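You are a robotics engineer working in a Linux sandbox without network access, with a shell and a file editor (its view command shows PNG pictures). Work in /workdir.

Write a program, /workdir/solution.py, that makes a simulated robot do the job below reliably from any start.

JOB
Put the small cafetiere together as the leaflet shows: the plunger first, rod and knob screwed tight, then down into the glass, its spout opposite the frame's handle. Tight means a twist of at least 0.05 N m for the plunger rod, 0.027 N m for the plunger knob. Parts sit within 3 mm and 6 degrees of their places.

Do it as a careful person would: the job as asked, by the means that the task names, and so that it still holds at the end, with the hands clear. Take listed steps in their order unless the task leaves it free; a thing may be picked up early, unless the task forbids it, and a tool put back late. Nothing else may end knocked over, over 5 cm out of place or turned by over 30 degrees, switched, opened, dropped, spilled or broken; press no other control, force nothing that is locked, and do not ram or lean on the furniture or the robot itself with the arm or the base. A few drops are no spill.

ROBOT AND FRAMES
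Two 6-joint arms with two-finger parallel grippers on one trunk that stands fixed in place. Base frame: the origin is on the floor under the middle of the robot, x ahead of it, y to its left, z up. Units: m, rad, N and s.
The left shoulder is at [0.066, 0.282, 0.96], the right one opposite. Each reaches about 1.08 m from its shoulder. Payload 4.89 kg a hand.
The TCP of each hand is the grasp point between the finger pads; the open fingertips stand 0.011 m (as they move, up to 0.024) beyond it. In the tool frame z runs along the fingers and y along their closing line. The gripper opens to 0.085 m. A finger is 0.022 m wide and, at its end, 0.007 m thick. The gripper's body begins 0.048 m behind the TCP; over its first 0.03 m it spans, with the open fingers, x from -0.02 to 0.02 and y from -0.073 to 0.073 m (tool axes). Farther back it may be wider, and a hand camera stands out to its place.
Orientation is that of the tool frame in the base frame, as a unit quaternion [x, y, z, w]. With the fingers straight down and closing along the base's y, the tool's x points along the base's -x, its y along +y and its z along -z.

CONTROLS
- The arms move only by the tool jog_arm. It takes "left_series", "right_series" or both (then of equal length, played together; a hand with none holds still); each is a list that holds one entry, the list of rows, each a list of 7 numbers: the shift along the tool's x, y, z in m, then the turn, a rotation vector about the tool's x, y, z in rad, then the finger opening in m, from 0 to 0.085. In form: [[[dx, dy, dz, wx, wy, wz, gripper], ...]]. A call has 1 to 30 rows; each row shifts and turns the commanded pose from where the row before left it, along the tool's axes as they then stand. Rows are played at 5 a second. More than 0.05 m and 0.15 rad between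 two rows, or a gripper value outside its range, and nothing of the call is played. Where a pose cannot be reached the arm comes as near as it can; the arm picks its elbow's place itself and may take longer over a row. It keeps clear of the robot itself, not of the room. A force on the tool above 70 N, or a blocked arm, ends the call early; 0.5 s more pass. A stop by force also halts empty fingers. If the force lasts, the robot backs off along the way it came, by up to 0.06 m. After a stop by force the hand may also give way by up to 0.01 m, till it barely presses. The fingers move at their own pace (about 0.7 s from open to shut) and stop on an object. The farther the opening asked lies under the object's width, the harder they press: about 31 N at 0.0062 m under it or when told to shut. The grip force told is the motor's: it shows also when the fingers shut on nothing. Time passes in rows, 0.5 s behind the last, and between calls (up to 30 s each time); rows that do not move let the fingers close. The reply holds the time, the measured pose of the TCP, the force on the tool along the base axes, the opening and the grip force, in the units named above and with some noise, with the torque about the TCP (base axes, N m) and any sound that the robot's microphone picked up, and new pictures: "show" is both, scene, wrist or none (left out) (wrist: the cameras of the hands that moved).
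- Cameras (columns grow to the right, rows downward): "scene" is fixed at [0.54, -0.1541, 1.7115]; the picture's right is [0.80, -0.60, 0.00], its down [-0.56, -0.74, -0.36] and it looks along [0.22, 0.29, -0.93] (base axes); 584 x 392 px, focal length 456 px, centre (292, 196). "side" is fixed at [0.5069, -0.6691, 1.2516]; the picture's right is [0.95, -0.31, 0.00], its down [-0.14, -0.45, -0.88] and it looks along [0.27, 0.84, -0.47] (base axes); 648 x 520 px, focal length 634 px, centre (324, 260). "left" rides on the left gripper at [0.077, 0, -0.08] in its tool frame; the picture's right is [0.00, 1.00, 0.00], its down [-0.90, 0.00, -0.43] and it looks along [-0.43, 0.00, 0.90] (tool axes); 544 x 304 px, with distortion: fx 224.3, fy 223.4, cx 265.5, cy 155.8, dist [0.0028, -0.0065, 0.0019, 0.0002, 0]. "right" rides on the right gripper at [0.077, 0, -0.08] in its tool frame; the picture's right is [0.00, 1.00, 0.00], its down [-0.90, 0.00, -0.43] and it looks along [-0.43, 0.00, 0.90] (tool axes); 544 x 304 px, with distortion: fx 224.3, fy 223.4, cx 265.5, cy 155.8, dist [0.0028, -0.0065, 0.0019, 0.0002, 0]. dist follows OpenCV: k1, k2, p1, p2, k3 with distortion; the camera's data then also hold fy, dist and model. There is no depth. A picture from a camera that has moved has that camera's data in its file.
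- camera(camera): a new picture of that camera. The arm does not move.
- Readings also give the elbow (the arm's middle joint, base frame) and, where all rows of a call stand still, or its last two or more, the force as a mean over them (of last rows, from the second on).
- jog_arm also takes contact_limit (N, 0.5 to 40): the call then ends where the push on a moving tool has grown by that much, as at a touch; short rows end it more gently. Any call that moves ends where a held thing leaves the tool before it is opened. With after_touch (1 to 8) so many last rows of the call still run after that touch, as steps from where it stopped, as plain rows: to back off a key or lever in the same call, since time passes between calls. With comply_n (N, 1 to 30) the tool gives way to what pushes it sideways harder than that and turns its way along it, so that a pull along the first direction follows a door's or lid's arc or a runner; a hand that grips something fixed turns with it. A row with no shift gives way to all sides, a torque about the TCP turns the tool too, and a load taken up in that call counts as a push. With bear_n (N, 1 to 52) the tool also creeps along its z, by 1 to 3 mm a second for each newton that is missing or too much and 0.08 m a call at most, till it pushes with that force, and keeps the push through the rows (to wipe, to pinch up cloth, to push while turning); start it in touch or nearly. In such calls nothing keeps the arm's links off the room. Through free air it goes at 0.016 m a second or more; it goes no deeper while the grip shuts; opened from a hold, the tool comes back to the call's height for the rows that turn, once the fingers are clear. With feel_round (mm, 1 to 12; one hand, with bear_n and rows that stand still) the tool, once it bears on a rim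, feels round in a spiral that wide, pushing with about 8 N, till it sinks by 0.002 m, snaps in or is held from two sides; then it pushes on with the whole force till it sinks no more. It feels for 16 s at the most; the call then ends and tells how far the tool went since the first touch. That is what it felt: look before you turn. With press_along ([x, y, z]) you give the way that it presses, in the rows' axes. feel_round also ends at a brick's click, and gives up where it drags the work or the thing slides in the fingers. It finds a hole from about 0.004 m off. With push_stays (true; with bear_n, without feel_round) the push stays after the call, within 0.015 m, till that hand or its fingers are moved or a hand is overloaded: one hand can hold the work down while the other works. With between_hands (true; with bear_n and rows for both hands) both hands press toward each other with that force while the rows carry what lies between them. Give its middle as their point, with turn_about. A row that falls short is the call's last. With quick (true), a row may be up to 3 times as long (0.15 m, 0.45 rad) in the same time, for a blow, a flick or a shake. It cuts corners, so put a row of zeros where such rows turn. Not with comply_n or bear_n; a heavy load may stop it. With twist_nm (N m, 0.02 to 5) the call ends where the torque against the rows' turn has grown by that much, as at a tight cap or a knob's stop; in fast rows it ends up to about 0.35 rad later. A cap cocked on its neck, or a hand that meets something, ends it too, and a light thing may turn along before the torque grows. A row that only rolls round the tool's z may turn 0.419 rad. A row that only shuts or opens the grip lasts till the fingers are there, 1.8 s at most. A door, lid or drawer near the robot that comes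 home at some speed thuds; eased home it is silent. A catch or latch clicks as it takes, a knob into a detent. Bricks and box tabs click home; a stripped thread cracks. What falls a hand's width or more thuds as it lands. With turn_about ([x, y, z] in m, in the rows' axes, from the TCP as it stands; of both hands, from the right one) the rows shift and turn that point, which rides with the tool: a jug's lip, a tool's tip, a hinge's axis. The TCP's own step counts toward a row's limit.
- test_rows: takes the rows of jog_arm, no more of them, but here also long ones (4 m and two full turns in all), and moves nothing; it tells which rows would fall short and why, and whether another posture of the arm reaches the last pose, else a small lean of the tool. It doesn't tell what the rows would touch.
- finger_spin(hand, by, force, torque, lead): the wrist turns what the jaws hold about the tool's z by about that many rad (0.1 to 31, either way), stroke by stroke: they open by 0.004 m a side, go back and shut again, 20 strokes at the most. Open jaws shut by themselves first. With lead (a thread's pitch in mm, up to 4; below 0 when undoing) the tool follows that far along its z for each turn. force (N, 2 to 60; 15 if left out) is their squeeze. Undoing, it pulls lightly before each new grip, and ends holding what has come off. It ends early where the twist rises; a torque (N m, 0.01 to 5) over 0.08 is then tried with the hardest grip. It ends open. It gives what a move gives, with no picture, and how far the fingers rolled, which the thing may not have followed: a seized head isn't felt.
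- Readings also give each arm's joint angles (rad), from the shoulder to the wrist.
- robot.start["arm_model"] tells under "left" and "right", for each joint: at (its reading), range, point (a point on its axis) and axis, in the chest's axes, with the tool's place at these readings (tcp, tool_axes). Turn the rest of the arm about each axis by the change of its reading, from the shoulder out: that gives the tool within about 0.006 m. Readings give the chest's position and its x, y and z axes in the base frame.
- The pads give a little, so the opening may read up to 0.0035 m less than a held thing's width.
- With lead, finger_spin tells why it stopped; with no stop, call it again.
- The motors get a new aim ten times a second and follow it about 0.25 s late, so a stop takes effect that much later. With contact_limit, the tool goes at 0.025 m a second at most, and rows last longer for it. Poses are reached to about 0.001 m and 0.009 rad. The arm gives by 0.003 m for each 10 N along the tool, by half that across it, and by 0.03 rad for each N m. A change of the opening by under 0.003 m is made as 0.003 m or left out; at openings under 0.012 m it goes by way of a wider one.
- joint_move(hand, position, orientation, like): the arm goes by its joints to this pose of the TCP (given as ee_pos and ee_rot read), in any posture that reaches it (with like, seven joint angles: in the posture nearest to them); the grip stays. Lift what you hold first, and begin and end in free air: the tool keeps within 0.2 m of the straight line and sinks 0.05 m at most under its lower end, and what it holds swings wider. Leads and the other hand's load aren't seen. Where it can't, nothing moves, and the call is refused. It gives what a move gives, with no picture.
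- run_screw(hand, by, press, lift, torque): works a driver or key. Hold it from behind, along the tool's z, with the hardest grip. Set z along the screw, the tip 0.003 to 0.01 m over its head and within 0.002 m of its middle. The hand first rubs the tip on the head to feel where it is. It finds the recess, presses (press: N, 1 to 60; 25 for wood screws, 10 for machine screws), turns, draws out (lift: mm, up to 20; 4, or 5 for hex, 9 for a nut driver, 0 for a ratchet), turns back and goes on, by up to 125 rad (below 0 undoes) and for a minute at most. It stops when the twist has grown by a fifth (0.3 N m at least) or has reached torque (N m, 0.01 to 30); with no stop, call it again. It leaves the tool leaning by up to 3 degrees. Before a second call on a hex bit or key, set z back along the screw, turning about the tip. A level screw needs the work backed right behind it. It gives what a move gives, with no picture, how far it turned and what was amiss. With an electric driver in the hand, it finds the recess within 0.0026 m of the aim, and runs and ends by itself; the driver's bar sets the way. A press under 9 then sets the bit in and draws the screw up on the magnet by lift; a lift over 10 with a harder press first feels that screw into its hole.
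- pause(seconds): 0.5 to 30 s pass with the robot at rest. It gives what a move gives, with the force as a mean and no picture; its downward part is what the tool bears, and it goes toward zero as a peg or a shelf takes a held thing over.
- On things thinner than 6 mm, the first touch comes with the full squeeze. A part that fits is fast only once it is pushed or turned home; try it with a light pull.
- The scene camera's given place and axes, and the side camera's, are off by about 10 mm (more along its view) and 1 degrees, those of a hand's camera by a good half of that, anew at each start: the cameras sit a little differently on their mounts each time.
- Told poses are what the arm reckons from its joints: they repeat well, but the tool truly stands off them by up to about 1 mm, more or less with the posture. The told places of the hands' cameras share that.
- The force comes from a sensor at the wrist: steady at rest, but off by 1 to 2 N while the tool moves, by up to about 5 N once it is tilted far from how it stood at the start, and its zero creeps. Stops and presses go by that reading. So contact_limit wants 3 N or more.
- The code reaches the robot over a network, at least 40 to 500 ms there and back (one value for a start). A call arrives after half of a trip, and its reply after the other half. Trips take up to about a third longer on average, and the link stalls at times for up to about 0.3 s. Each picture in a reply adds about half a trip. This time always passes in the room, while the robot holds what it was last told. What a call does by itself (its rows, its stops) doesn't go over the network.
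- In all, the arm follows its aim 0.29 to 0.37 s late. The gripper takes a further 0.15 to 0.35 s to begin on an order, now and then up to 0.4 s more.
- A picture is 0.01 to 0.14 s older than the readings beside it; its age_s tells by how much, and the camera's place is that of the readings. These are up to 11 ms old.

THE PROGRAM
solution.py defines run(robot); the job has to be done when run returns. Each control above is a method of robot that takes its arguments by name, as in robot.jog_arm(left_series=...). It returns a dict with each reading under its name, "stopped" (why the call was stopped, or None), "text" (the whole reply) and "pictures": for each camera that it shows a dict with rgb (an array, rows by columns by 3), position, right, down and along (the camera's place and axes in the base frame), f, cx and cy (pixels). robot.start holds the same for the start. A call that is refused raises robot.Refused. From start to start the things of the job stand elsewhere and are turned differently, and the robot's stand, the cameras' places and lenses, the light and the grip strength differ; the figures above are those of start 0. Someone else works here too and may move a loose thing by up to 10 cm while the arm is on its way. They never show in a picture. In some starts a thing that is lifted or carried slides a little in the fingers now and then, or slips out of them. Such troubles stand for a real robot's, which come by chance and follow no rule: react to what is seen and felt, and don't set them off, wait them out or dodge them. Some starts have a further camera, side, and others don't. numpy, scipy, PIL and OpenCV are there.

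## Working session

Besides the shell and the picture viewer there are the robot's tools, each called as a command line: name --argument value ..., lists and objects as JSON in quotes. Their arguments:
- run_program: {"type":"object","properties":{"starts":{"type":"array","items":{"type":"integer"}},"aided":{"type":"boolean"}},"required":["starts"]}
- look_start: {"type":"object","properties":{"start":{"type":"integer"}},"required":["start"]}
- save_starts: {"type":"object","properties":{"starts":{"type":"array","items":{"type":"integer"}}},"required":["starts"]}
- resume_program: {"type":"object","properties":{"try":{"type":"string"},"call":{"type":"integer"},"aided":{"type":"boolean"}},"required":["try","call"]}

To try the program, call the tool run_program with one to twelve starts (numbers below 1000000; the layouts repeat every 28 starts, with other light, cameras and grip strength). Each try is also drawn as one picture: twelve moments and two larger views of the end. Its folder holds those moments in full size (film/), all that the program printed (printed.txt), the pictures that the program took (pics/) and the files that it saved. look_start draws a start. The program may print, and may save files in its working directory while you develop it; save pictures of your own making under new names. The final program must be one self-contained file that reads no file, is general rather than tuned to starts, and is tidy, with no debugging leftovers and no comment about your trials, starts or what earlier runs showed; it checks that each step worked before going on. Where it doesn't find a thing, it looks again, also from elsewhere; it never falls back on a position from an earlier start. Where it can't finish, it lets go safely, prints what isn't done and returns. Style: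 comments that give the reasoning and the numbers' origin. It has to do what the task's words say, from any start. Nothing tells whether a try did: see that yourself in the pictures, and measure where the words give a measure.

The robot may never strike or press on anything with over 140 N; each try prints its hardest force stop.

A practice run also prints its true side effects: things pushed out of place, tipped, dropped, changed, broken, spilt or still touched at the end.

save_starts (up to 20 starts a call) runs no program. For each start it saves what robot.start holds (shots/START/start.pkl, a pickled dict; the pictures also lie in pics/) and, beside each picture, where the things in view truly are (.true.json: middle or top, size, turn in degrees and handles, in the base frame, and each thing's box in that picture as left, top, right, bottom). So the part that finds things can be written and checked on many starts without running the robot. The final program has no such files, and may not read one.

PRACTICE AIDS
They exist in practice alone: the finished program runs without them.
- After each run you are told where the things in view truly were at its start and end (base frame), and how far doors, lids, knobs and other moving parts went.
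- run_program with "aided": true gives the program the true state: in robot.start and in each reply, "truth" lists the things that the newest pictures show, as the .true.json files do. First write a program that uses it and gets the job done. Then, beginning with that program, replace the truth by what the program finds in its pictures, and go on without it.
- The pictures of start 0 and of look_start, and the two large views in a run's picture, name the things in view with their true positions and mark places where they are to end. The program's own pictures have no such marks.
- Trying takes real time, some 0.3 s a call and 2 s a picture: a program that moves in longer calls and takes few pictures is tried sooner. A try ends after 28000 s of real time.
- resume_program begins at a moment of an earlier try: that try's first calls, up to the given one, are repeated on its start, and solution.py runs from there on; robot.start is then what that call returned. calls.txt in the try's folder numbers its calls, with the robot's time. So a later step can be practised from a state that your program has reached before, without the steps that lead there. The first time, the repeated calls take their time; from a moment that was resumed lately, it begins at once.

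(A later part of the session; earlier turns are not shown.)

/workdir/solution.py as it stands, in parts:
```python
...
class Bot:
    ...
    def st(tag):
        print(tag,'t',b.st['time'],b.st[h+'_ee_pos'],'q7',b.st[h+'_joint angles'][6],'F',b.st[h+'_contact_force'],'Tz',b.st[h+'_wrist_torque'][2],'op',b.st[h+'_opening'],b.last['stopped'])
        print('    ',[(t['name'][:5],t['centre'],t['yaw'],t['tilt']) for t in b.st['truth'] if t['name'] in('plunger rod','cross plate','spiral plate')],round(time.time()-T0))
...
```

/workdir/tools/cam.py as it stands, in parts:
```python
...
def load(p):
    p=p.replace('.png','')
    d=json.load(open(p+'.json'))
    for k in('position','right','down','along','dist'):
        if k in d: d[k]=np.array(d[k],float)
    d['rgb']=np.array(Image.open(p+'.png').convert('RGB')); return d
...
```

View /workdir/view/a.png

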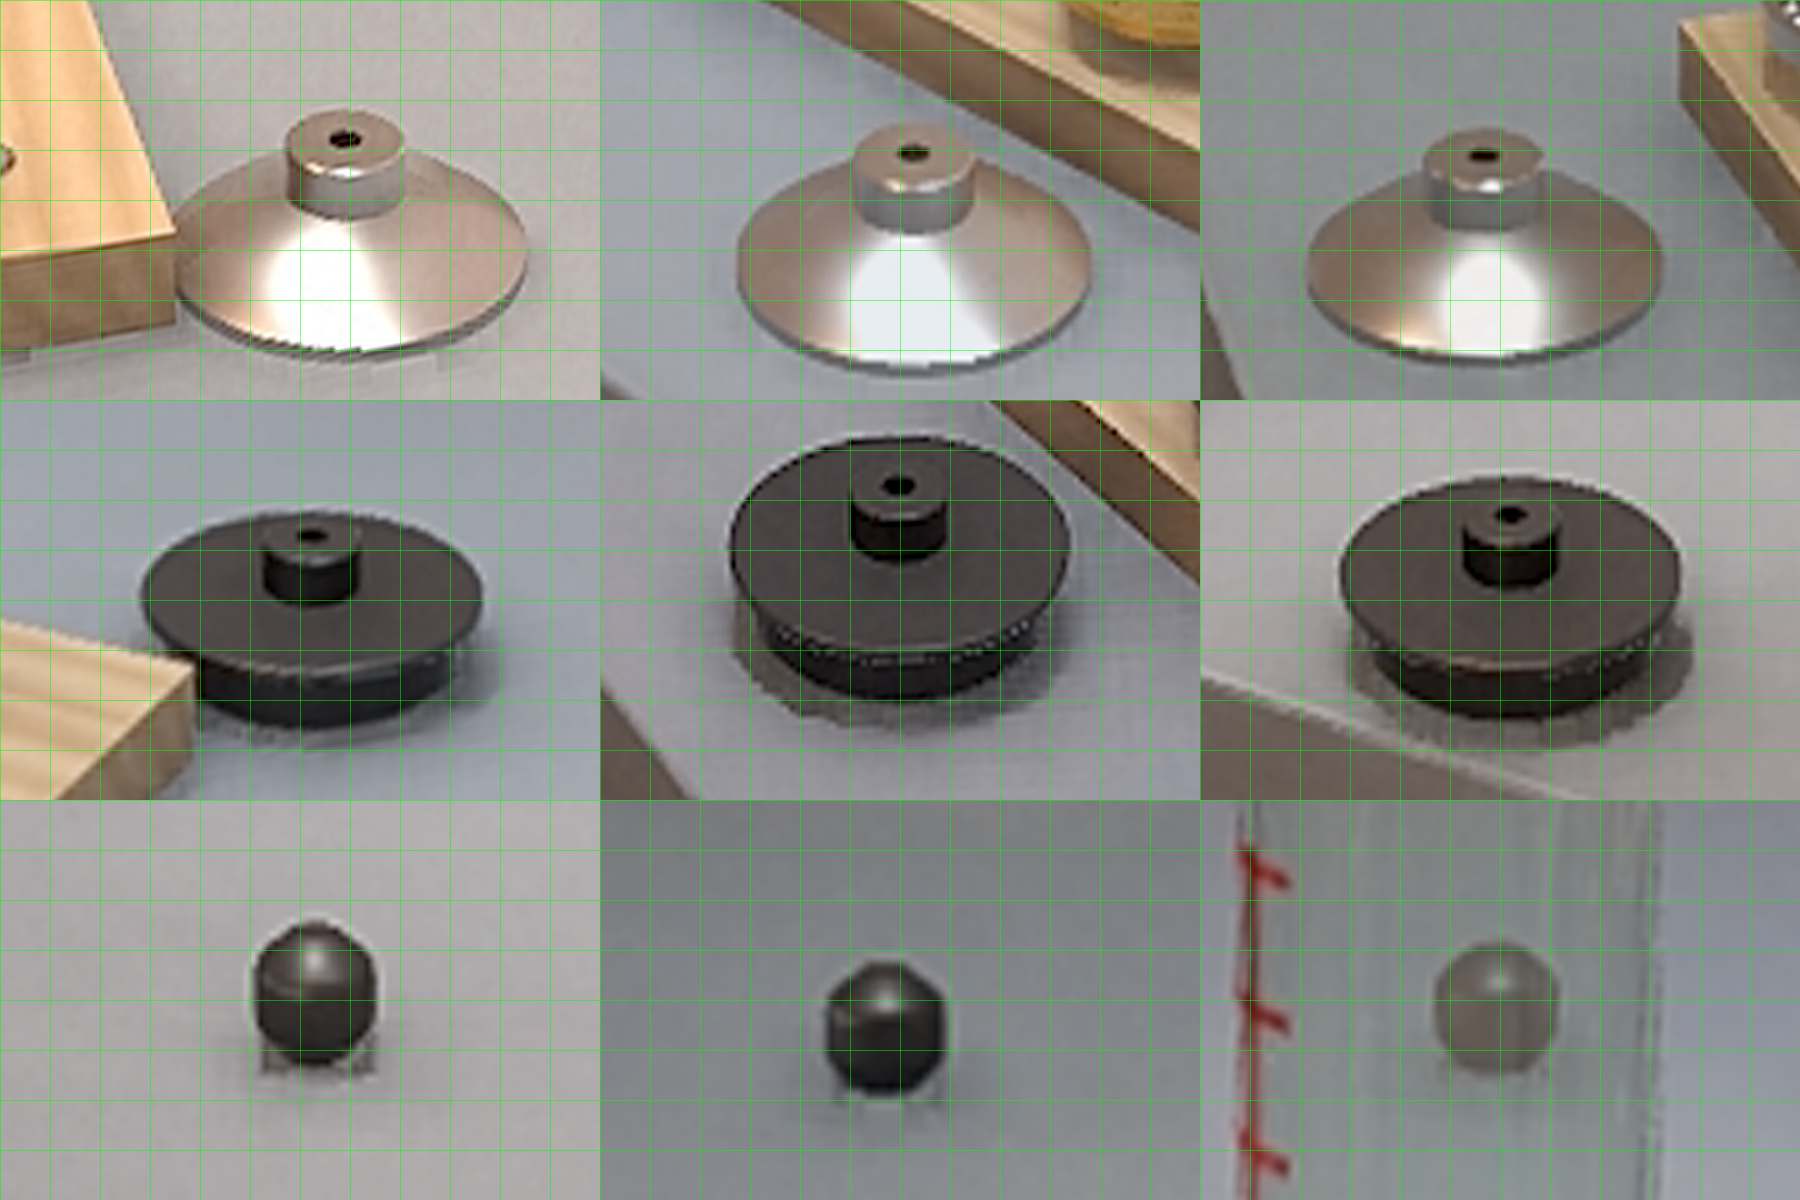

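```bash
cd /workdir
cat > dev/base1.py <<'E'
import numpy as np, cv2, time
from scipy.spatial.transform import Rotation as Rot
def Rz(a): return Rot.from_rotvec([0,0,a]).as_matrix()
def Ry(a): return Rot.from_rotvec([0,a,0]).as_matrix()
DOWN=np.diag([-1.,1.,-1.])
def tool(yaw=0.,pitch=0.): return Rz(yaw)@Ry(-pitch)@DOWN
def tip(op): return float(np.interp(op,[0,.02,.04,.06,.07,.085],[.0239,.0242,.0226,.0188,.016,.0109]))
class Bot:
    def __init__(s,robot):
        s.r=robot; s.st=dict(robot.start); s.op={h:min(0.085,robot.start[h+'_opening']) for h in('left','right')}
        s.cmd={h:s.pose(h) for h in s.op}; s.T0=time.time(); s.last=robot.start
    def upd(s,r): s.st.update(r); s.last=r; return r
    def pose(s,h): return np.array(s.st[h+'_ee_pos']),Rot.from_quat(s.st[h+'_ee_rot']).as_matrix()
    def path(s,h,*wps,**k):
        rows=[]; p0,R0=s.cmd[h]
        for w in wps:
            if not isinstance(w,(tuple,list)):
                if w!='still': s.op[h]=w
                rows.append([0]*6+[s.op[h]]); continue
            p=np.array(w[0],float); R=w[1] if len(w)>1 and w[1] is not None else R0; v=w[2] if len(w)>2 else 0.048
            rv=Rot.from_matrix(R0.T@R).as_rotvec()
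            n=int(max(1,np.ceil(np.linalg.norm(p-p0)/v),np.ceil(np.linalg.norm(rv)/0.145))); Rc=R0
            for i in range(n):
                rows.append([*(Rc.T@(p-p0)/n),*(rv/n),s.op[h]]); Rc=Rc@Rot.from_rotvec(rv/n).as_matrix()
            p0,R0=p,R
        return s.play(h,rows,**k)
    def play(s,h,rows,**k):
        for i in range(0,len(rows),30):
            part=[[float(x) for x in r] for r in rows[i:i+30]]
            r=s.upd(s.r.jog_arm(**{h+'_series':[part]},**k)); p,R=s.cmd[h]; Rb=R
            for w in part: p=p+R@w[:3]; R=R@Rot.from_rotvec(w[3:6]).as_matrix()
            s.cmd[h]=(p,R); s.op[h]=part[-1][6]
            if r['stopped']:
                m=s.pose(h); s.cmd[h]=(np.array([p[0],p[1],m[0][2]]) if np.linalg.norm(p[:2]-m[0][:2])<0.002 else m[0],R if np.allclose(R,Rb) else m[1]); break
        return r
    def pic(s,c): return s.upd(s.r.camera(camera=c))['pictures'][c]
    def T(s,n): return [t for t in s.st['truth'] if t['name']==n][0]
    def rep(s,h,tag,*names):
        p,R=s.pose(h); pc,Rc=s.cmd[h]
        print(tag,'t',s.st['time'],'z',p[2],'dp',np.round((p-pc)*1e3,1).tolist(),'dr',np.round(Rot.from_matrix(R@Rc.T).as_rotvec()*1e3).tolist(),'q7',s.st[h+'_joint angles'][6],'F',s.st[h+'_contact_force'],'Tz',s.st[h+'_wrist_torque'][2],'op',s.st[h+'_opening'],(s.last['stopped'] or '')[:60],{k:v for k,v in s.last.items() if 'sound' in k or 'hear' in k} or '')
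        if names: print('    ',' '.join(f"{t['name'][-5:]} {t['centre']} {t['yaw']:.0f}/{t['tilt']}" for t in s.st['truth'] if any(n in t['name'] for n in names)),'w',round(time.time()-s.T0))
E
cat > dev/e5.py <<'E'
def run(robot):
    b=Bot(robot); h='right'; b.op[h]=0.0
    def stroke(h,push,lim,names,wide):
        q=b.st[h+'_joint angles'][6]*(1 if h=='right' else -1); a=2.9-q; n=int(np.ceil(a/0.41)); lead=0.0008/6.283
        r=b.play(h,[[0,0,push,0,0,0,0]]+[[0,0,lead*a/n,0,0,a/n,0]]*n,twist_nm=lim); b.rep(h,'fwd',*names)
        return r['stopped']
    def back(h,push,wide):
        q=b.st[h+'_joint angles'][6]*(1 if h=='right' else -1); a=2.9+q; n=int(np.ceil(a/0.41))
        d=b.cmd[h][0][2]-b.pose(h)[0][2]
        b.play(h,[[0,0,d,0,0,0,0],[0,0,0,0,0,0,wide]]+[[0,0,0,0,0,-a/n,wide]]*n+[[0,0,0,0,0,0,0]]); b.rep(h,'back')
    def screw(h,names,wide,lim,push):
        for k in range(9):
            if stroke(h,push,lim,names,wide): break
            back(h,push,wide)
    screw(h,('rod','cross'),0.013,0.07,0.003)
    back(h,0,0.013)
    b.play(h,[[0,0,0.005,0,0,0,0]]); b.rep(h,'push')
    for k in range(5):
        b.play(h,[[0,0,0,0,0,0.1,0]]); b.rep(h,'tight','rod','cross')
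    d=b.cmd[h][0][2]-b.pose(h)[0][2]
    b.play(h,[[0,0,d,0,0,0,0],[0,0,0,0,0,0,0.03]]); b.rep(h,'open','rod','cross')
    c=b.cmd[h][0][:2].copy()
    q=b.st[h+'_joint angles'][6]; b.play(h,[[0,0,-0.045,0,0,0,0.03]]+[[0,0,0,0,0,(1.0-q)/10,0.03]]*10); b.pic(h)
    def peck(h,xy,ztop,zend,off):
        for o in((0,0),(0.001,0),(-0.001,0),(0,0.001),(0,-0.001)):
            t=np.array(xy)+o
            b.path(h,([t[0]+off[0],t[1]+off[1],ztop+0.002+off[2]],None,0.02))
            b.path(h,([t[0]+off[0],t[1]+off[1],zend+off[2]],None,0.004),contact_limit=3); b.rep(h,'peck')
            if b.pose(h)[0][2]-off[2]<ztop-0.003: return t
    for name,pitch,top in(('lid strainer',0.55,0.025),('domed lid',0.0,0.023)):
        R=tool(0.5,pitch); p=np.array(b.T(name)['centre'][:2])
        corner=R@np.array([0.011 if pitch else 0,0,tip(0.022)])
        g=np.array([*p,0.74+top-0.0075])-corner+(Rz(0.5)@[0.004,0,0] if pitch else 0)
        off=g-np.array([*p,0.74])
        b.path(h,([*b.cmd[h][0][:2],0.97],),([*g[:2],0.97],R),0.04,(g+[0,0,0.04],)); b.pic(h)
        b.path(h,(g,None,0.02),0.0); b.rep(h,'grip',name); b.pic(h)
        b.path(h,([*g[:2],0.925+off[2]],),(np.array([*c,0.925])+off,)); b.rep(h,'over',name,'rod'); b.pic(h)
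        t=peck(h,c,0.907-0.016,0.87,off); b.rep(h,'on',name,'rod'); b.pic(h)
        if pitch: b.path(h,(np.array([*t,0.79])+off,None,0.02)); b.path(h,(np.array([*t,0.75])+off,None,0.005),contact_limit=3)
        else: b.path(h,([*b.cmd[h][0][:2],0.907-0.043],None,0.02))
        b.rep(h,'down',name,'rod'); b.pic(h)
        b.path(h,0.04,'still'); b.rep(h,'released',name,'rod'); print(b.last['text'].split('chest axes')[1][50:])
        b.path(h,([*b.cmd[h][0][:2],0.97],)); b.pic(h)
    b.path(h,([0.6,-0.25,1.0],tool()))
    h='left'; R=tool(0); p=np.array(b.T('plunger knob')['centre'][:2]); g=np.array([*p,0.744+tip(0.025)])
    b.path(h,([*p,1.0],R),0.045,(g+[0,0,0.04],)); b.pic(h)
    b.path(h,(g,None,0.02),0.0); b.rep(h,'grip','knob'); b.pic(h); off=g-np.array([*p,0.74])
    c=np.array(b.T('plunger rod')['centre'][:2])
    b.path(h,([*p,0.93+off[2]],),([*c,0.93+off[2]],)); b.pic(h)
    b.path(h,([*c,0.909+off[2]],)); b.rep(h,'over','knob','rod'); b.pic(h)
    b.path(h,([*c,0.89+off[2]],None,0.004),contact_limit=3); b.rep(h,'touch','knob','rod'); b.pic(h)
    screw(h,('knob','rod'),0.032,0.06,0.003)
    back(h,0,0.032)
    b.play(h,[[0,0,0.004,0,0,0,0]]); b.rep(h,'push')
    for k in range(4):
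        b.play(h,[[0,0,0,0,0,0.1,0]]); b.rep(h,'tight','knob','rod','cross')
    d=b.cmd[h][0][2]-b.pose(h)[0][2]
    b.play(h,[[0,0,d,0,0,0,0],[0,0,0,0,0,0,0.035]]); q=-b.st[h+'_joint angles'][6]; b.play(h,[[0,0,0,0,0,-q/7,0.035]]*7+[[0,0,0,0,0,0,0]])
    p=b.cmd[h][0]; c=np.array(b.T('cafetiere glass')['centre'][:2])
    b.path(h,(p+[0,0,0.15],)); b.rep(h,'lift','knob','cross','strainer','domed'); b.pic(h); b.pic('side')
    e=np.array(b.T('cross plate')['centre'][:2])-b.pose(h)[0][:2]
    b.path(h,([*(c-e),p[2]+0.15],),([*(c-e),p[2]+0.135],None,0.01)); b.rep(h,'over glass','knob','cross','glass'); b.pic(h)
    b.path(h,([*(c-e),p[2]-0.005],None,0.005),contact_limit=8); b.rep(h,'in glass','knob','cross','glass','strainer','domed'); b.pic(h); b.pic('side')
E
cat dev/base1.py dev/e5.py > solution.py; python3 -m py_compile solution.py
```

```text
(no output)
```

resume_program --try "runs/006_start7" --call 71 --aided true

```text
start 7: the program ran to its end; ended at 342 s after 96 calls; force stops 0; side effects: press knob is still touched; picture: runs/008_start7/film.png
truly, at the start (base frame, m): cafetiere frame middle [0.832, 0.212, 0.785], turned -69.0 degrees; cafetiere glass middle [0.786, 0.407, 0.805], turned 44.0 degrees; cross plate middle [0.686, 0.099, 0.753], turned -105.0 degrees; fine filter middle [0.793, -0.108, 0.769], turned 60.0 degrees; coarse filter middle [0.751, -0.179, 0.769], turned 60.0 degrees; spiral plate middle [0.835, -0.038, 0.771], turned 60.0 degrees; lid strainer middle [0.634, -0.014, 0.752], turned 88.0 degrees; domed lid middle [0.648, -0.186, 0.752], turned -89.0 degrees; plunger rod middle [0.819, -0.222, 0.818], turned 60.0 degrees; plunger knob middle [0.691, 0.264, 0.751], turned 63.0 degrees; ring burr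 middle [0.72, -0.39, 0.752], turned 90.0 degrees; grounds drawer middle [0.721, -0.49, 0.76], turned -90.0 degrees
truly, at the end (base frame, m): cafetiere frame middle [0.832, 0.212, 0.785], turned -69.0 degrees; cafetiere glass middle [0.786, 0.407, 0.805], turned 45.0 degrees; cross plate middle [0.786, 0.407, 0.758], turned -145.0 degrees; fine filter middle [0.785, 0.408, 0.752], turned 20.0 degrees; coarse filter middle [0.786, 0.408, 0.755], turned 11.0 degrees; spiral plate middle [0.786, 0.408, 0.759], turned 20.0 degrees; lid strainer middle [0.785, 0.408, 0.87], turned 33.0 degrees; domed lid middle [0.785, 0.408, 0.884], turned -134.0 degrees; plunger rod middle [0.785, 0.408, 0.836], turned 2.0 degrees; plunger knob middle [0.785, 0.408, 0.914], turned 23.0 degrees; ring burr middle [0.72, -0.39, 0.752], turned 90.0 degrees; crank knob middle [0.82, -0.38, 0.757], turned 90.0 degrees; drying rack middle [0.825, -0.128, 0.758], turned -120.0 degrees; grounds drawer middle [0.721, -0.49, 0.76], turned -90.0 degrees; leaflet middle [1.145, 0.308, 0.873], turned -95.0 degrees; bean hopper middle [0.88, -0.48, 0.763], turned 90.0 degrees
z 0.01 op 0.0232  
fwd t 314.7 z 0.9374 dp [0.6, 0.1, 0.0] dr [0.0, 0.0, 0.0] q7 2.632 F [-0.6, -1.2, 1.0] Tz -0.02 op 0.0232 stopped in row 4 (left hand): the torque grew by the amount  
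     r rod [0.687, 0.099, 0.832] 20/0  knob [0.687, 0.099, 0.909] 44/0  knob [0.82, -0.38, 0.757] 90/0 w 1117
back t 317.3 z 0.9373 dp [0.6, 0.1, -0.1] dr [-2.0, 0.0, 11.0] q7 2.911 F [-0.3, 0.4, -0.1] Tz -0.02 op 0.0228  
push t 318.4 z 0.9372 dp [0.8, 0.0, 3.8] dr [-1.0, -2.0, 11.0] q7 2.911 F [-1.0, 0.7, 8.3] Tz -0.01 op 0.0228  
tight t 319.6 z 0.9375 dp [1.2, -0.1, 4.1] dr [-1.0, -2.0, 13.0] q7 2.815 F [-0.6, 0.4, 8.9] Tz 0.05 op 0.0228  
     plate [0.687, 0.099, 0.753] -131/0 r rod [0.688, 0.099, 0.832] 19/0  knob [0.688, 0.099, 0.909] 40/0  knob [0.82, -0.38, 0.757] 90/0 w 1145
tight t 320.8 z 0.9375 dp [1.6, -0.2, 4.1] dr [0.0, -5.0, 14.0] q7 2.716 F [-1.0, -0.1, 8.4] Tz 0.07 op 0.0228  
     plate [0.688, 0.099, 0.753] -134/0 r rod [0.688, 0.099, 0.832] 13/0  knob [0.688, 0.099, 0.909] 34/0  knob [0.82, -0.38, 0.757] 90/0 w 1153
tight t 321.9 z 0.9375 dp [1.1, 0.0, 4.1] dr [-4.0, -5.0, 10.0] q7 2.611 F [-1.3, -0.7, 7.2] Tz 0.05 op 0.0228  
     plate [0.688, 0.099, 0.753] -139/0 r rod [0.688, 0.099, 0.832] 8/0  knob [0.688, 0.099, 0.909] 28/0  knob [0.82, -0.38, 0.757] 90/0 w 1161
tight t 323.1 z 0.9375 dp [1.0, 0.0, 4.1] dr [-3.0, -7.0, 14.0] q7 2.513 F [-0.6, -1.0, 7.4] Tz 0.07 op 0.0228  
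     plate [0.688, 0.098, 0.753] -145/0 r rod [0.687, 0.099, 0.832] 2/0  knob [0.687, 0.099, 0.909] 23/0  knob [0.82, -0.38, 0.757] 90/0 w 1169
lift t 330.0 z 1.087 dp [0.8, 0.3, -0.5] dr [-1.0, -3.0, 10.0] q7 -0.002 F [-1.0, -0.9, -2.0] Tz -0.01 op 0.0232  
     plate [0.687, 0.098, 0.903] -145/0 ainer [0.687, 0.099, 0.936] 32/0 d lid [0.688, 0.099, 0.95] -135/0  knob [0.688, 0.099, 1.059] 22/0  knob [0.82, -0.38, 0.757] 90/0 w 1202
over glass t 333.7 z 1.0728 dp [-2.1, 1.4, 0.3] dr [-1.0, -3.0, 8.0] q7 -0.456 F [-0.8, -1.1, -1.7] Tz 0.02 op 0.0232  
     glass [0.786, 0.407, 0.805] 44/0 plate [0.784, 0.409, 0.888] -145/0  knob [0.784, 0.41, 1.044] 22/0  knob [0.82, -0.38, 0.757] 90/0 w 1232
in glass t 341.0 z 0.9417 dp [-1.2, 0.4, 0.0] dr [-1.0, -5.0, 8.0] q7 -0.454 F [-0.5, -0.8, 1.5] Tz 0.01 op 0.0232 stopped in row 29 (left hand): the force on the tool changed 
     glass [0.786, 0.407, 0.805] 45/0 plate [0.786, 0.407, 0.758] -145/0 ainer [0.785, 0.408, 0.87] 33/0 d lid [0.785, 0.408, 0.884] -134/0  knob [0.785, 0.408, 0.914] 23/0  knob [0.82, -0.38, 0.757] 90/0 w 1294
```

```bash
cd /workdir; D=$(ls -d runs/* | tail -1); wc $D/printed.txt; head -c -2400 $D/printed.txt | cut -c1-230
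```

```text
  106  2162 11290 runs/008_start7/printed.txt
fwd t 92.6 z 0.8885 dp [-0.1, 0.0, 2.9] dr [1.0, 1.0, 8.0] q7 2.896 F [-1.1, -0.2, 5.7] Tz 0.02 op 0.006  
     plate [0.686, 0.099, 0.753] -106/0 r rod [0.687, 0.099, 0.837] -46/0 w 20
back t 98.4 z 0.8888 dp [0.1, 0.1, 0.3] dr [-2.0, -1.0, 9.0] q7 -2.902 F [-0.2, 0.3, -0.2] Tz 0.01 op 0.006  
fwd t 102.5 z 0.8881 dp [0.3, -0.4, 3.3] dr [-1.0, 1.0, 10.0] q7 2.899 F [-0.5, -0.2, 3.6] Tz 0.02 op 0.006  
     plate [0.687, 0.099, 0.753] -106/0 r rod [0.687, 0.099, 0.836] -19/0 w 79
back t 108.3 z 0.8888 dp [-0.2, -0.3, 0.7] dr [2.0, -4.0, 8.0] q7 -2.897 F [-0.3, 0.1, 0.1] Tz 0.01 op 0.006  
fwd t 112.9 z 0.8879 dp [0.2, 0.0, 3.5] dr [1.0, -3.0, 8.0] q7 2.899 F [-1.1, 0.0, 3.5] Tz 0.04 op 0.006  
     plate [0.687, 0.099, 0.753] -107/0 r rod [0.687, 0.099, 0.835] 9/0 w 141
back t 118.6 z 0.8894 dp [-0.2, -0.4, 1.5] dr [2.0, -1.0, 6.0] q7 -2.899 F [-0.3, -0.2, -0.2] Tz 0.02 op 0.006  
fwd t 122.8 z 0.8889 dp [-0.3, 0.2, 4.7] dr [-1.0, 1.0, 12.0] q7 2.897 F [-0.1, -0.5, 3.4] Tz 0.02 op 0.006  
     plate [0.686, 0.099, 0.753] -107/0 r rod [0.686, 0.099, 0.835] 36/0 w 196
back t 128.4 z 0.8912 dp [-0.1, -0.0, 2.3] dr [2.0, -2.0, 10.0] q7 -2.899 F [0.3, 0.0, 0.1] Tz 0.02 op 0.006  
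fwd t 132.5 z 0.8905 dp [-0.7, 0.0, 5.3] dr [1.0, -3.0, 11.0] q7 2.899 F [-0.3, 0.3, 3.1] Tz 0.04 op 0.006  
     plate [0.686, 0.099, 0.754] -108/0 r rod [0.686, 0.099, 0.834] 63/0 w 249
back t 138.3 z 0.8936 dp [-0.4, -0.1, 3.1] dr [4.0, -0.0, 10.0] q7 -2.901 F [0.3, 0.1, -0.2] Tz 0.03 op 0.0056  
fwd t 142.5 z 0.8928 dp [-0.3, 0.2, 6.0] dr [-1.0, -4.0, 7.0] q7 2.904 F [-0.2, -0.2, 4.1] Tz 0.02 op 0.0056  
     plate [0.686, 0.099, 0.753] -110/0 r rod [0.686, 0.099, 0.833] 89/0 w 320
back t 148.4 z 0.8968 dp [-0.5, -0.2, 4.0] dr [-0.0, 1.0, 5.0] q7 -2.897 F [-0.1, 0.2, -0.1] Tz 0.02 op 0.006  
fwd t 152.6 z 0.8959 dp [0.2, -0.0, 6.8] dr [-1.0, 1.0, 13.0] q7 2.892 F [-0.8, 0.0, 5.4] Tz 0.04 op 0.006  
     plate [0.686, 0.099, 0.753] -111/0 r rod [0.686, 0.099, 0.832] 117/0 w 383
back t 158.5 z 0.9004 dp [-0.2, -0.3, 4.5] dr [-0.0, -1.0, 4.0] q7 -2.892 F [-0.4, -0.1, 0.2] Tz 0.0 op 0.006  
fwd t 161.0 z 0.9001 dp [0.2, -0.2, 0.0] dr [0.0, 0.0, 0.0] q7 -1.623 F [-0.6, 0.5, 0.9] Tz 0.0 op 0.006 stopped in row 5 (right hand): the torque grew by the amount 
     plate [0.687, 0.099, 0.753] -114/0 r rod [0.687, 0.099, 0.832] 52/0 w 429
back t 164.8 z 0.9001 dp [0.2, -0.2, 0.0] dr [-1.0, -1.0, 6.0] q7 -2.906 F [-0.2, 0.0, -0.2] Tz 0.02 op 0.006  
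push t 165.9 z 0.9 dp [0.3, -0.0, 4.9] dr [1.0, -0.0, 6.0] q7 -2.906 F [-1.1, -0.8, 8.5] Tz 0.01 op 0.006  
tight t 167.1 z 0.8999 dp [0.5, 0.2, 4.8] dr [2.0, -4.0, 7.0] q7 -2.806 F [-1.3, -1.0, 8.3] Tz 0.05 op 0.006  
     plate [0.687, 0.099, 0.753] -114/0 r rod [0.687, 0.099, 0.832] 52/0 w 457
tight t 168.3 z 0.8998 dp [0.7, 0.3, 4.7] dr [-1.0, -4.0, 5.0] q7 -2.705 F [-1.3, -0.5, 8.0] Tz 0.04 op 0.0056  
     plate [0.687, 0.099, 0.753] -114/0 r rod [0.687, 0.099, 0.832] 52/0 w 466
tight t 169.4 z 0.8996 dp [0.5, 0.2, 4.5] dr [1.0, -10.0, 13.0] q7 -2.611 F [-0.9, 0.5, 8.9] Tz 0.05 op 0.006  
     plate [0.687, 0.099, 0.753] -115/0 r rod [0.687, 0.099, 0.832] 51/0 w 473
tight t 170.6 z 0.8995 dp [0.5, 0.1, 4.4] dr [2.0, -6.0, 11.0] q7 -2.51 F [-0.8, 0.5, 8.7] Tz 0.07 op 0.006  
     plate [0.687, 0.099, 0.753] -116/0 r rod [0.687, 0.099, 0.832] 51/0 w 480
tight t 171.8 z 0.8994 dp [0.5, -0.0, 4.3] dr [-2.0, -4.0, 8.0] q7 -2.409 F [0.0, 0.8, 6.7] Tz 0.02 op 0.006  
     plate [0.687, 0.099, 0.753] -116/0 r rod [0.687, 0.099, 0.832] 50/0 w 485
open t 173.8 z 0.8994 dp [0.5, -0.1, 0.0] dr [-2.0, -4.0, 6.0] q7 -2.407 F [-0.1, -0.6, 0.2] Tz 0.0 op 0.03  
     plate [0.687, 0.099, 0.753] -116/0 r rod [0.687, 0.099, 0.832] 50/0 w 491
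grip t 184.8 z 0.7837 dp [1.5, -0.6, -0.0] dr [-3.0, -3.0, 5.0] q7 -0.086 F [0.9, -1.2, 0.1] Tz 0.14 op 0.0187  
     ainer [0.634, -0.015, 0.753] 88/0 w 513
over t 187.7 z 0.9684 dp [0.1, 0.7, -0.3] dr [-4.0, -1.0, 5.0] q7 0.021 F [0.9, -1.0, -0.4] Tz 0.12 op 0.0187  
     ainer [0.686, 0.099, 0.937] 88/0 r rod [0.687, 0.099, 0.832] 50/0 w 523
peck t 191.7 z 0.9126 dp [0.6, 0.4, -1.1] dr [-3.0, -3.0, 3.0] q7 0.021 F [0.7, -1.4, 0.1] Tz 0.14 op 0.0187  
on t 191.7 z 0.9126 dp [0.6, 0.4, -1.1] dr [-3.0, -3.0, 3.0] q7 0.021 F [0.7, -1.4, 0.1] Tz 0.14 op 0.0187  
     ainer [0.687, 0.099, 0.881] 88/1 r rod [0.687, 0.099, 0.832] 50/0 w 541
down t 195.8 z 0.8176 dp [1.0, 0.4, 0.0] dr [-4.0, -1.0, 5.0] q7 0.021 F [0.1, -1.3, 0.3] Tz 0.1 op 0.0187 stopped in row 5 (right hand): the force on the tool changed 
     ainer [0.687, 0.099, 0.786] 89/1 r rod [0.686, 0.099, 0.832] 50/0 w 560
released t 198.0 z 0.8181 dp [0.4, -0.2, 0.5] dr [-3.0, -3.0, 5.0] q7 0.021 F [0.7, -1.1, 0.0] Tz 0.12 op 0.0404  
     ainer [0.686, 0.099, 0.786] 87/0 r rod [0.686, 0.099, 0.832] 50/0 w 567
0]]
grip t 207.0 z 0.7799 dp [3.0, -0.4, 0.4] dr [-0.0, 2.0, 5.0] q7 -0.34 F [-0.1, -0.2, 0.1] Tz 0.02 op 0.0223  
     d lid [0.649, -0.187, 0.752] -83/0 w 589
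over t 211.4 z 0.9653 dp [0.9, -1.1, 0.8] dr [-0.0, 2.0, 5.0] q7 0.019 F [0.0, -0.2, -0.1] Tz 0.05 op 0.0223  
     d lid [0.686, 0.097, 0.937] -83/0 r rod [0.686, 0.099, 0.832] 50/0 w 603
peck t 216.3 z 0.9104 dp [0.2, -0.3, 0.9] dr [-0.0, 2.0, 5.0] q7 0.021 F [0.3, 0.0, -0.3] Tz 0.01 op 0.0223  
on t 216.3 z 0.9104 dp [0.2, -0.3, 0.9] dr [-0.0, 2.0, 5.0] q7 0.021 F [0.3, 0.0, -0.3] Tz 0.01 op 0.0223  
     d lid [0.685, 0.098, 0.882] -83/0 r rod [0.686, 0.098, 0.833] 50/0 w 625
down t 218.3 z 0.8651 dp [0.7, -0.1, 1.1] dr [-0.0, 2.0, 5.0] q7 0.021 F [0.0, 0.3, -0.2] Tz 0.03 op 0.0223  
     d lid [0.685, 0.098, 0.836] -83/0 r rod [0.686, 0.098, 0.832] 50/0 w 638
released t 220.6 z 0.8651 dp [0.8, -0.1, 1.1] dr [-0.0, 2.0, 5.0] q7 0.021 F [-0.3, -0.6, 0.1] Tz 0.03 op 0.0404  
     d lid [0.687, 0.099, 0.8] -84/1 r rod [0.686, 0.099, 0.832] 50/0 w 652
0]]
grip t 233.3 z 0.7683 dp [-0.0, 0.1, 0.5] dr [0.0, -2.0, 0.0] q7 0.035 F [-0.5, -0.8, 0.4] Tz 0.01 op 0.0248  
      knob [0.69, 0.264, 0.752] 64/0  knob [0.82, -0.38, 0.757] 90/0 w 681
over t 238.2 z 0.9373 dp [0.2, 0.0, 0.5] dr [-2.0, -2.0, 0.0] q7 0.281 F [-0.5, -0.7, 0.3] Tz 0.02 op 0.0244  
     r rod [0.686, 0.099, 0.832] 50/0  knob [0.686, 0.099, 0.921] 71/0  knob [0.82, -0.38, 0.757] 90/0 w 697
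touch t 240.2 z 0.9308 dp [0.3, 0.0, 0.0] dr [0.0, -2.0, 0.0] q7 0.281 F [-1.1, -0.6, 1.2] Tz 0.02 op 0.0244 stopped in row 4 (left hand): the force on the tool changed  
     r rod [0.686, 0.099, 0.832] 50/0  knob [0.686, 0.099, 0.914] 71/0  knob [0.82, -0.38, 0.757] 90/0 w 708
fwd t 243.5 z 0.9304 dp [0.2, -1.0, 3.0] dr [4.0, 4.0, 3.0] q7 -2.894 F [-1.3, -0.8, 7.7] Tz 0.01 op 0.0244  
     r rod [0.686, 0.099, 0.832] 50/0  knob [0.687, 0.098, 0.914] -111/0  knob [0.82, -0.38, 0.757] 90/0 w 732
back t 249.2 z 0.93 dp [0.6, 0.3, -0.4] dr [-1.0, 2.0, 0.0] q7 2.896 F [-0.5, -1.3, 0.5] Tz 0.01 op 0.0244  
fwd t 254.2 z 0.9291 dp [0.9, 0.1, 2.4] dr [2.0, 4.0, 5.0] q7 -2.896 F [-0.7, -0.3, 3.9] Tz 0.01 op 0.0244  
     r rod [0.686, 0.099, 0.832] 50/0  knob [0.686, 0.099, 0.913] -83/0  knob [0.82, -0.38, 0.757] 90/0 w 788
back t 259.9 z 0.9293 dp [0.1, 0.0, 0.2] dr [-2.0, 1.0, -2.0] q7 2.894 F [-0.6, 0.7, -0.1] Tz -0.01 op 0.0244  
fwd t 265.7 z 0.9284 dp [0.6, 0.1, 3.0] dr [-4.0, 0.0, 1.0] q7 -2.899 F [-1.6, -0.3, 3.4] Tz 0.02 op 0.0244  
     r rod [0.687, 0.099, 0.832] 49/0  knob [0.687, 0.099, 0.912] -55/0  knob [0.82, -0.38, 0.757] 90/0 w 854
back t 271.5 z 0.9296 dp [0.5, 0.2, 1.2] dr [-1.0, 4.0, -2.0] q7 2.899 F [-0.8, 0.5, 0.4] Tz 0.01 op 0.0248  
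fwd t 276.0 z 0.9289 dp [0.7, 0.3, 4.2] dr [-4.0, 2.0, 5.0] q7 -2.897 F [-0.3, -0.6, 4.2] Tz 0.02 op 0.0248  
     r rod [0.687, 0.099, 0.832] 49/0  knob [0.687, 0.099, 0.912] -27/0  knob [0.82, -0.38, 0.757] 90/0 w 921
back t 282.0 z 0.9303 dp [0.6, 0.2, 1.4] dr [-3.0, 3.0, -5.0] q7 2.892 F [-0.9, 0.4, 0.2] Tz 0.02 op 0.0248  
fwd t 287.0 z 0.9297 dp [0.7, 0.2, 4.5] dr [-4.0, 0.0, 4.0] q7 -2.89 F [-1.1, -0.1, 4.1] Tz -0.01 op 0.0248  
     r rod [0.687, 0.099, 0.832] 49/0  knob [0.687, 0.099, 0.911] 2/0  knob [0.82, -0.38, 0.757] 90/0 w 986
back t 292.7 z 0.9321 dp [0.7, -0.1, 2.4] dr [1.0, 4.0, 4.0] q7 2.899 F [-1.1, 0.5, -0.2] Tz 0.01 op 0.0248  
fwd t 297.3 z 0.9315 dp [0.6, 0.2, 5.5] dr [-4.0, 0.0, 5.0] q7 -2.899 F [-0.4, -0.4, 4.2] Tz -0.01 op 0.0248  
     r rod [0.687, 0.099, 0.832] 50/0  knob [0.687, 0.099, 0.91] 30/0  knob [0.82, -0.38, 0.757] 90/0 w 1043
back t 303.3 z 0.9347 dp [0.6, -0.1, 3.2] dr [1.0, 4.0, -1.0] q7 2.894 F [-1.0, 0.2, -0.3] Tz 0.01 op 0.0244  
fwd t 307.4 z 0.934 dp [0.8, 0.0, 6.2] dr [-4.0, 0.0, 6.0] q7 -2.892 F [-0.2, 0.3, 3.7] Tz 0.05 op 0.0244  
     r rod [0.687, 0.099, 0.832] 38/0  knob [0.687, 0.099, 0.909] 59/0  knob [0.82, -0.38, 0.757] 90/0 w 1089
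back t 313.2 z 0.9374 dp [0.3, 0.3, 3.4] dr [-3.0, 3.0, -1.0] q7 2.89 F [-0.4, 0.5, 0.1] Tz 0.01 op 0.0232  
fwd t 314.7 z 0.9374 dp [0.6, 0.1, 0.0] dr [0.0, 0.0, 0.0] q7 2.632 F [-0.6, -1.2
```

```bash
cd /workdir
cat > dev/e6.py <<'E'
def rows_to(b,h,p,R,op,n):
    p0,R0=b.cmd[h]; rv=Rot.from_matrix(R0.T@R).as_rotvec(); rows=[]; pc,Rc=p0,R0
    for i in range(1,n+1):
        pt=p0+(np.array(p)-p0)*i/n; Rt=R0@Rot.from_rotvec(rv*i/n).as_matrix()
        d=np.round(Rc.T@(pt-pc),4); w=np.round(Rot.from_matrix(Rc.T@Rt).as_rotvec(),3)
        rows.append([*map(float,d),*map(float,w),op]); pc=pc+Rc@d; Rc=Rc@Rot.from_rotvec(w).as_matrix()
    b.cmd[h]=(pc,Rc); return rows+[[0,0,0,0,0,0,op]]
def run(robot):
    b=Bot(robot); print('begin',time.time()%10000)
    for L,Rr,yaw,op in(((.70,.40,1.0),(.70,0,1.0),0,.085),((.70,.15,1.0),(.70,-.25,1.0),0,.085),((.85,.15,1.0),(.86,-.25,1.0),0,.03),((.86,.40,1.0),(.81,0,1.0),0,.03),((.76,.25,.94),(.76,-.15,.94),1.3,.06),((.76,.25,.94),(.76,-.15,.94),-1.3,.06)):
        R=tool(yaw); n=int(np.ceil(max(np.linalg.norm(np.array(L)-b.cmd['left'][0])/.048,np.linalg.norm(np.array(Rr)-b.cmd['right'][0])/.048,Rot.from_matrix(R@b.cmd['left'][1].T).magnitude()/.145)))
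        r=b.upd(robot.jog_arm(left_series=[rows_to(b,'left',L,R,op,n)],right_series=[rows_to(b,'right',Rr,R,op,n)],show='wrist'))
        import pickle; pickle.dump({k:v for k,v in r.items()},open(f'v{int(r["time"]*10):04d}.pkl','wb'))
        p,Rm=b.pose('left'); pc,Rc=b.cmd['left']; print(r['time'],np.round((p-pc)*1e3,1),np.round(Rot.from_matrix(Rm@Rc.T).as_rotvec()*1e3),end=' | ')
    print('end',time.time()%10000)
E
cat dev/base1.py dev/e6.py > solution.py; python3 -m py_compile solution.py
```

```text
(no output)
```

run_program --starts '[5,13,20,24]' --aided true

```text
start 5: the program ran to its end; ended at 20 s after 6 calls; force stops 0; side effects: none; picture: runs/009_start5/film.png
truly, at the start (base frame, m): cafetiere frame middle [0.754, 0.275, 0.785], turned -166.0 degrees; cafetiere glass middle [0.893, 0.436, 0.805], turned -6.0 degrees; cross plate middle [0.911, 0.173, 0.753], turned -87.0 degrees; fine filter middle [0.74, -0.073, 0.769], turned 74.0 degrees; coarse filter middle [0.717, -0.152, 0.769], turned 74.0 degrees; spiral plate middle [0.763, 0.005, 0.771], turned 74.0 degrees; lid strainer middle [0.966, 0.014, 0.752], turned -30.0 degrees; domed lid middle [0.865, -0.171, 0.76], turned 157.0 degrees; plunger rod middle [0.792, -0.178, 0.818], turned 74.0 degrees; plunger knob middle [0.809, 0.14, 0.751], turned -154.0 degrees; drying rack middle [0.776, -0.084, 0.758], turned -106.0 degrees; ring burr middle [0.77, -0.39, 0.752], turned 90.0 degrees; crank knob middle [0.87, -0.38, 0.757], turned 90.0 degrees; grounds drawer middle [0.771, -0.49, 0.76], turned -90.0 degrees; bean hopper middle [0.93, -0.48, 0.763], turned 90.0 degrees
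truly, at the end (base frame, m): cafetiere frame middle [0.754, 0.275, 0.785], turned -166.0 degrees; cafetiere glass middle [0.893, 0.436, 0.805], turned -6.0 degrees; cross plate middle [0.911, 0.173, 0.753], turned -87.0 degrees; fine filter middle [0.74, -0.073, 0.769], turned 74.0 degrees; coarse filter middle [0.717, -0.152, 0.769], turned 74.0 degrees; spiral plate middle [0.763, 0.005, 0.771], turned 74.0 degrees; lid strainer middle [0.966, 0.014, 0.752], turned -30.0 degrees; domed lid middle [0.865, -0.171, 0.76], turned 157.0 degrees; plunger rod middle [0.792, -0.178, 0.818], turned 74.0 degrees; plunger knob middle [0.809, 0.14, 0.751], turned -154.0 degrees; drying rack middle [0.776, -0.084, 0.758], turned -106.0 degrees; ring burr middle [0.77, -0.39, 0.752], turned 90.0 degrees; crank knob middle [0.87, -0.38, 0.757], turned 90.0 degrees; grounds drawer middle [0.771, -0.49, 0.76], turned -90.0 degrees; bean hopper middle [0.93, -0.48, 0.763], turned 90.0 degrees; leaflet middle [1.142, 0.073, 0.873], turned -88.0 degrees
begin 6997.557464361191
2.1 [ 0.1  0.3 -0.6] [0. 0. 0.] | 5.0 [-0.3 -0.1  0. ] [0. 0. 0.] | 7.4 [-0.6  0.5 -0.6] [2. 4. 0.] | 10.4 [-0.3 -0.3  0.2] [2. 2. 0.] | 13.9 [ 0.3 -0.4  0.1] [ 3.  2. -0.] | 19.2 [ 0.2 -0.3  0.2] [-1. -2. -5.] | end 7055.202092885971

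start 13: the program ran to its end; ended at 18 s after 6 calls; force stops 0; side effects: none; picture: runs/009_start13/film.png
truly, at the start (base frame, m): cafetiere frame middle [0.937, 0.488, 0.785], turned -153.0 degrees; cafetiere glass middle [0.8, 0.174, 0.805], turned -7.0 degrees; cross plate middle [0.893, 0.176, 0.753], turned 6.0 degrees; fine filter middle [0.847, -0.02, 0.769], turned 85.0 degrees; coarse filter middle [0.84, -0.102, 0.769], turned 85.0 degrees; spiral plate middle [0.854, 0.062, 0.771], turned 85.0 degrees; lid strainer middle [0.919, 0.279, 0.752], turned 53.0 degrees; domed lid middle [1.009, 0.085, 0.752], turned -36.0 degrees; plunger rod middle [0.92, -0.112, 0.818], turned 85.0 degrees; plunger knob middle [0.773, 0.441, 0.751], turned -135.0 degrees
truly, at the end (base frame, m): cafetiere frame middle [0.937, 0.488, 0.785], turned -153.0 degrees; cafetiere glass middle [0.8, 0.174, 0.805], turned -7.0 degrees; cross plate middle [0.893, 0.176, 0.753], turned 6.0 degrees; fine filter middle [0.847, -0.02, 0.769], turned 85.0 degrees; coarse filter middle [0.84, -0.102, 0.769], turned 85.0 degrees; spiral plate middle [0.854, 0.062, 0.771], turned 85.0 degrees; lid strainer middle [0.919, 0.279, 0.752], turned 53.0 degrees; domed lid middle [1.009, 0.085, 0.752], turned -36.0 degrees; plunger rod middle [0.92, -0.112, 0.818], turned 85.0 degrees; plunger knob middle [0.773, 0.441, 0.751], turned -135.0 degrees; drying rack middle [0.885, -0.023, 0.758], turned -95.0 degrees; ring burr middle [0.82, -0.34, 0.752], turned 90.0 degrees; crank knob middle [0.92, -0.33, 0.757], turned 90.0 degrees; grounds drawer middle [0.821, -0.44, 0.76], turned -90.0 degrees; bean hopper middle [0.98, -0.43, 0.763], turned 90.0 degrees
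begin 6997.82327246666
3.5 [-0.   0.2 -0.2] [-0.  0.  2.] | 5.8 [ 0.1 -0.4  0.4] [2. 0. 0.] | 7.8 [-0.6  0.2 -0.4] [-0. -2.  2.] | 10.2 [-0.6 -0.1  0.6] [ 0. -6.  0.] | 13.1 [ 0.2 -0.3 -0.3] [-1. -6.  3.] | 17.8 [ 0.2 -0.1 -0.2] [3. 0. 0.] | end 7052.782374858856

start 20: the program ran to its end; ended at 19 s after 6 calls; force stops 0; side effects: none; picture: runs/009_start20/film.png
truly, at the start (base frame, m): cafetiere frame middle [0.894, 0.102, 0.785], turned 141.0 degrees; cafetiere glass middle [0.713, 0.312, 0.805], turned 24.0 degrees; cross plate middle [0.759, 0.049, 0.753], turned 51.0 degrees; fine filter middle [0.757, -0.176, 0.769], turned 68.0 degrees; coarse filter middle [0.726, -0.252, 0.769], turned 68.0 degrees; spiral plate middle [0.787, -0.1, 0.771], turned 68.0 degrees; lid strainer middle [0.632, 0.116, 0.752], turned 158.0 degrees; domed lid middle [0.922, -0.115, 0.763], turned -52.0 degrees; plunger rod middle [0.799, -0.285, 0.818], turned 68.0 degrees; plunger knob middle [0.772, 0.222, 0.751], turned -46.0 degrees; drying rack middle [0.792, -0.19, 0.758], turned -112.0 degrees; ring burr middle [0.72, -0.49, 0.752], turned 90.0 degrees; crank knob middle [0.82, -0.48, 0.757], turned 90.0 degrees
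truly, at the end (base frame, m): cafetiere frame middle [0.894, 0.102, 0.785], turned 141.0 degrees; cafetiere glass middle [0.64, 0.244, 0.805], turned 27.0 degrees; cross plate middle [0.759, 0.049, 0.753], turned 51.0 degrees; fine filter middle [0.757, -0.176, 0.769], turned 68.0 degrees; coarse filter middle [0.726, -0.252, 0.769], turned 68.0 degrees; spiral plate middle [0.787, -0.1, 0.771], turned 68.0 degrees; lid strainer middle [0.632, 0.116, 0.752], turned 158.0 degrees; domed lid middle [0.922, -0.115, 0.763], turned -52.0 degrees; plunger rod middle [0.799, -0.285, 0.818], turned 68.0 degrees; plunger knob middle [0.772, 0.222, 0.751], turned -46.0 degrees; drying rack middle [0.792, -0.19, 0.758], turned -112.0 degrees; leaflet middle [1.091, 0.086, 0.873], turned -90.0 degrees; crank knob middle [0.82, -0.48, 0.757], turned 90.0 degrees; ring burr middle [0.72, -0.49, 0.752], turned 90.0 degrees
begin 6997.537411212921
2.6 [-0.4 -0.3 -0.3] [0. 0. 0.] | 5.5 [-0.3 -0.3 -0.1] [0. 0. 0.] | 7.8 [-0.3  0.5  0.1] [2. 0. 2.] | 10.5 [-0.5 -0.1  0.5] [0. 0. 2.] | 13.8 [-0.3  0.2  0. ] [ 2. -3.  3.] | 18.8 [-0.   0.3 -0.3] [0. 0. 0.] | end 7054.900636672974

start 24: the program ran to its end; ended at 20 s after 6 calls; force stops 0; side effects: none; picture: runs/009_start24/film.png
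truly, at the start (base frame, m): cafetiere frame middle [0.748, 0.008, 0.785], turned -101.0 degrees; cafetiere glass middle [0.959, -0.019, 0.805], turned -174.0 degrees; cross plate middle [0.902, 0.267, 0.753], turned -33.0 degrees; fine filter middle [0.867, -0.21, 0.769], turned 88.0 degrees; coarse filter middle [0.864, -0.292, 0.769], turned 88.0 degrees; spiral plate middle [0.869, -0.128, 0.771], turned 88.0 degrees; lid strainer middle [0.913, 0.161, 0.752], turned 47.0 degrees; domed lid middle [0.732, -0.174, 0.752], turned -112.0 degrees; plunger rod middle [0.944, -0.297, 0.818], turned 88.0 degrees; plunger knob middle [0.762, 0.231, 0.751], turned -154.0 degrees; ring burr middle [0.82, -0.49, 0.752], turned 90.0 degrees
truly, at the end (base frame, m): cafetiere frame middle [0.748, 0.008, 0.785], turned -101.0 degrees; cafetiere glass middle [0.959, -0.019, 0.805], turned -174.0 degrees; cross plate middle [0.902, 0.267, 0.753], turned -33.0 degrees; fine filter middle [0.867, -0.21, 0.769], turned 88.0 degrees; coarse filter middle [0.864, -0.292, 0.769], turned 88.0 degrees; spiral plate middle [0.869, -0.128, 0.771], turned 88.0 degrees; lid strainer middle [0.913, 0.161, 0.752], turned 47.0 degrees; domed lid middle [0.732, -0.174, 0.752], turned -112.0 degrees; plunger rod middle [0.944, -0.297, 0.818], turned 88.0 degrees; plunger knob middle [0.762, 0.231, 0.751], turned -154.0 degrees; drying rack middle [0.904, -0.211, 0.758], turned -92.0 degrees; ring burr middle [0.82, -0.49, 0.752], turned 90.0 degrees; crank knob middle [0.92, -0.48, 0.757], turned 90.0 degrees
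begin 6997.535449743271
2.7 [ 0.3  0.1 -0.3] [-2. -2.  2.] | 5.5 [ 0.1 -0.5 -0.3] [ 0. -2.  0.] | 7.9 [-0.1 -0.1 -0.6] [0. 2. 2.] | 10.7 [-0.1  0.4 -0.7] [ 0. -0.  2.] | 14.1 [-0.1 -0.6 -0.4] [4. 1. 3.] | 19.3 [-0.1 -0.4 -0.5] [ 3.  0. -3.] | end 7054.302998542786
```

```bash
cd /workdir; ls runs; ls $(ls -d runs/* | tail -1)
```

```text
003_start20
004_start0
005_start0
006_start7
007_start7
008_start7
009_start13
009_start20
009_start24
009_start5
calls.txt
film
film.png
pics
printed.txt
solution.py
v0021.pkl
v0050.pkl
v0074.pkl
v0104.pkl
v0139.pkl
v0192.pkl
```

```bash
cd /workdir
python3 - <<'E'
import pickle,glob
from PIL import Image
import numpy as np
rows=[]
for s in(5,20):
    fs=sorted(glob.glob(f'runs/009_start{s}/v*.pkl'))
    ds=[pickle.load(open(f,'rb')) for f in fs]
    for h in('left','right'):
        rows.append(np.hstack([ds[i]['pictures'][h]['rgb'] for i in(0,1,3)]))
Image.fromarray(np.vstack(rows)).save('view/a.png')
E
```

```text
(no output)
```

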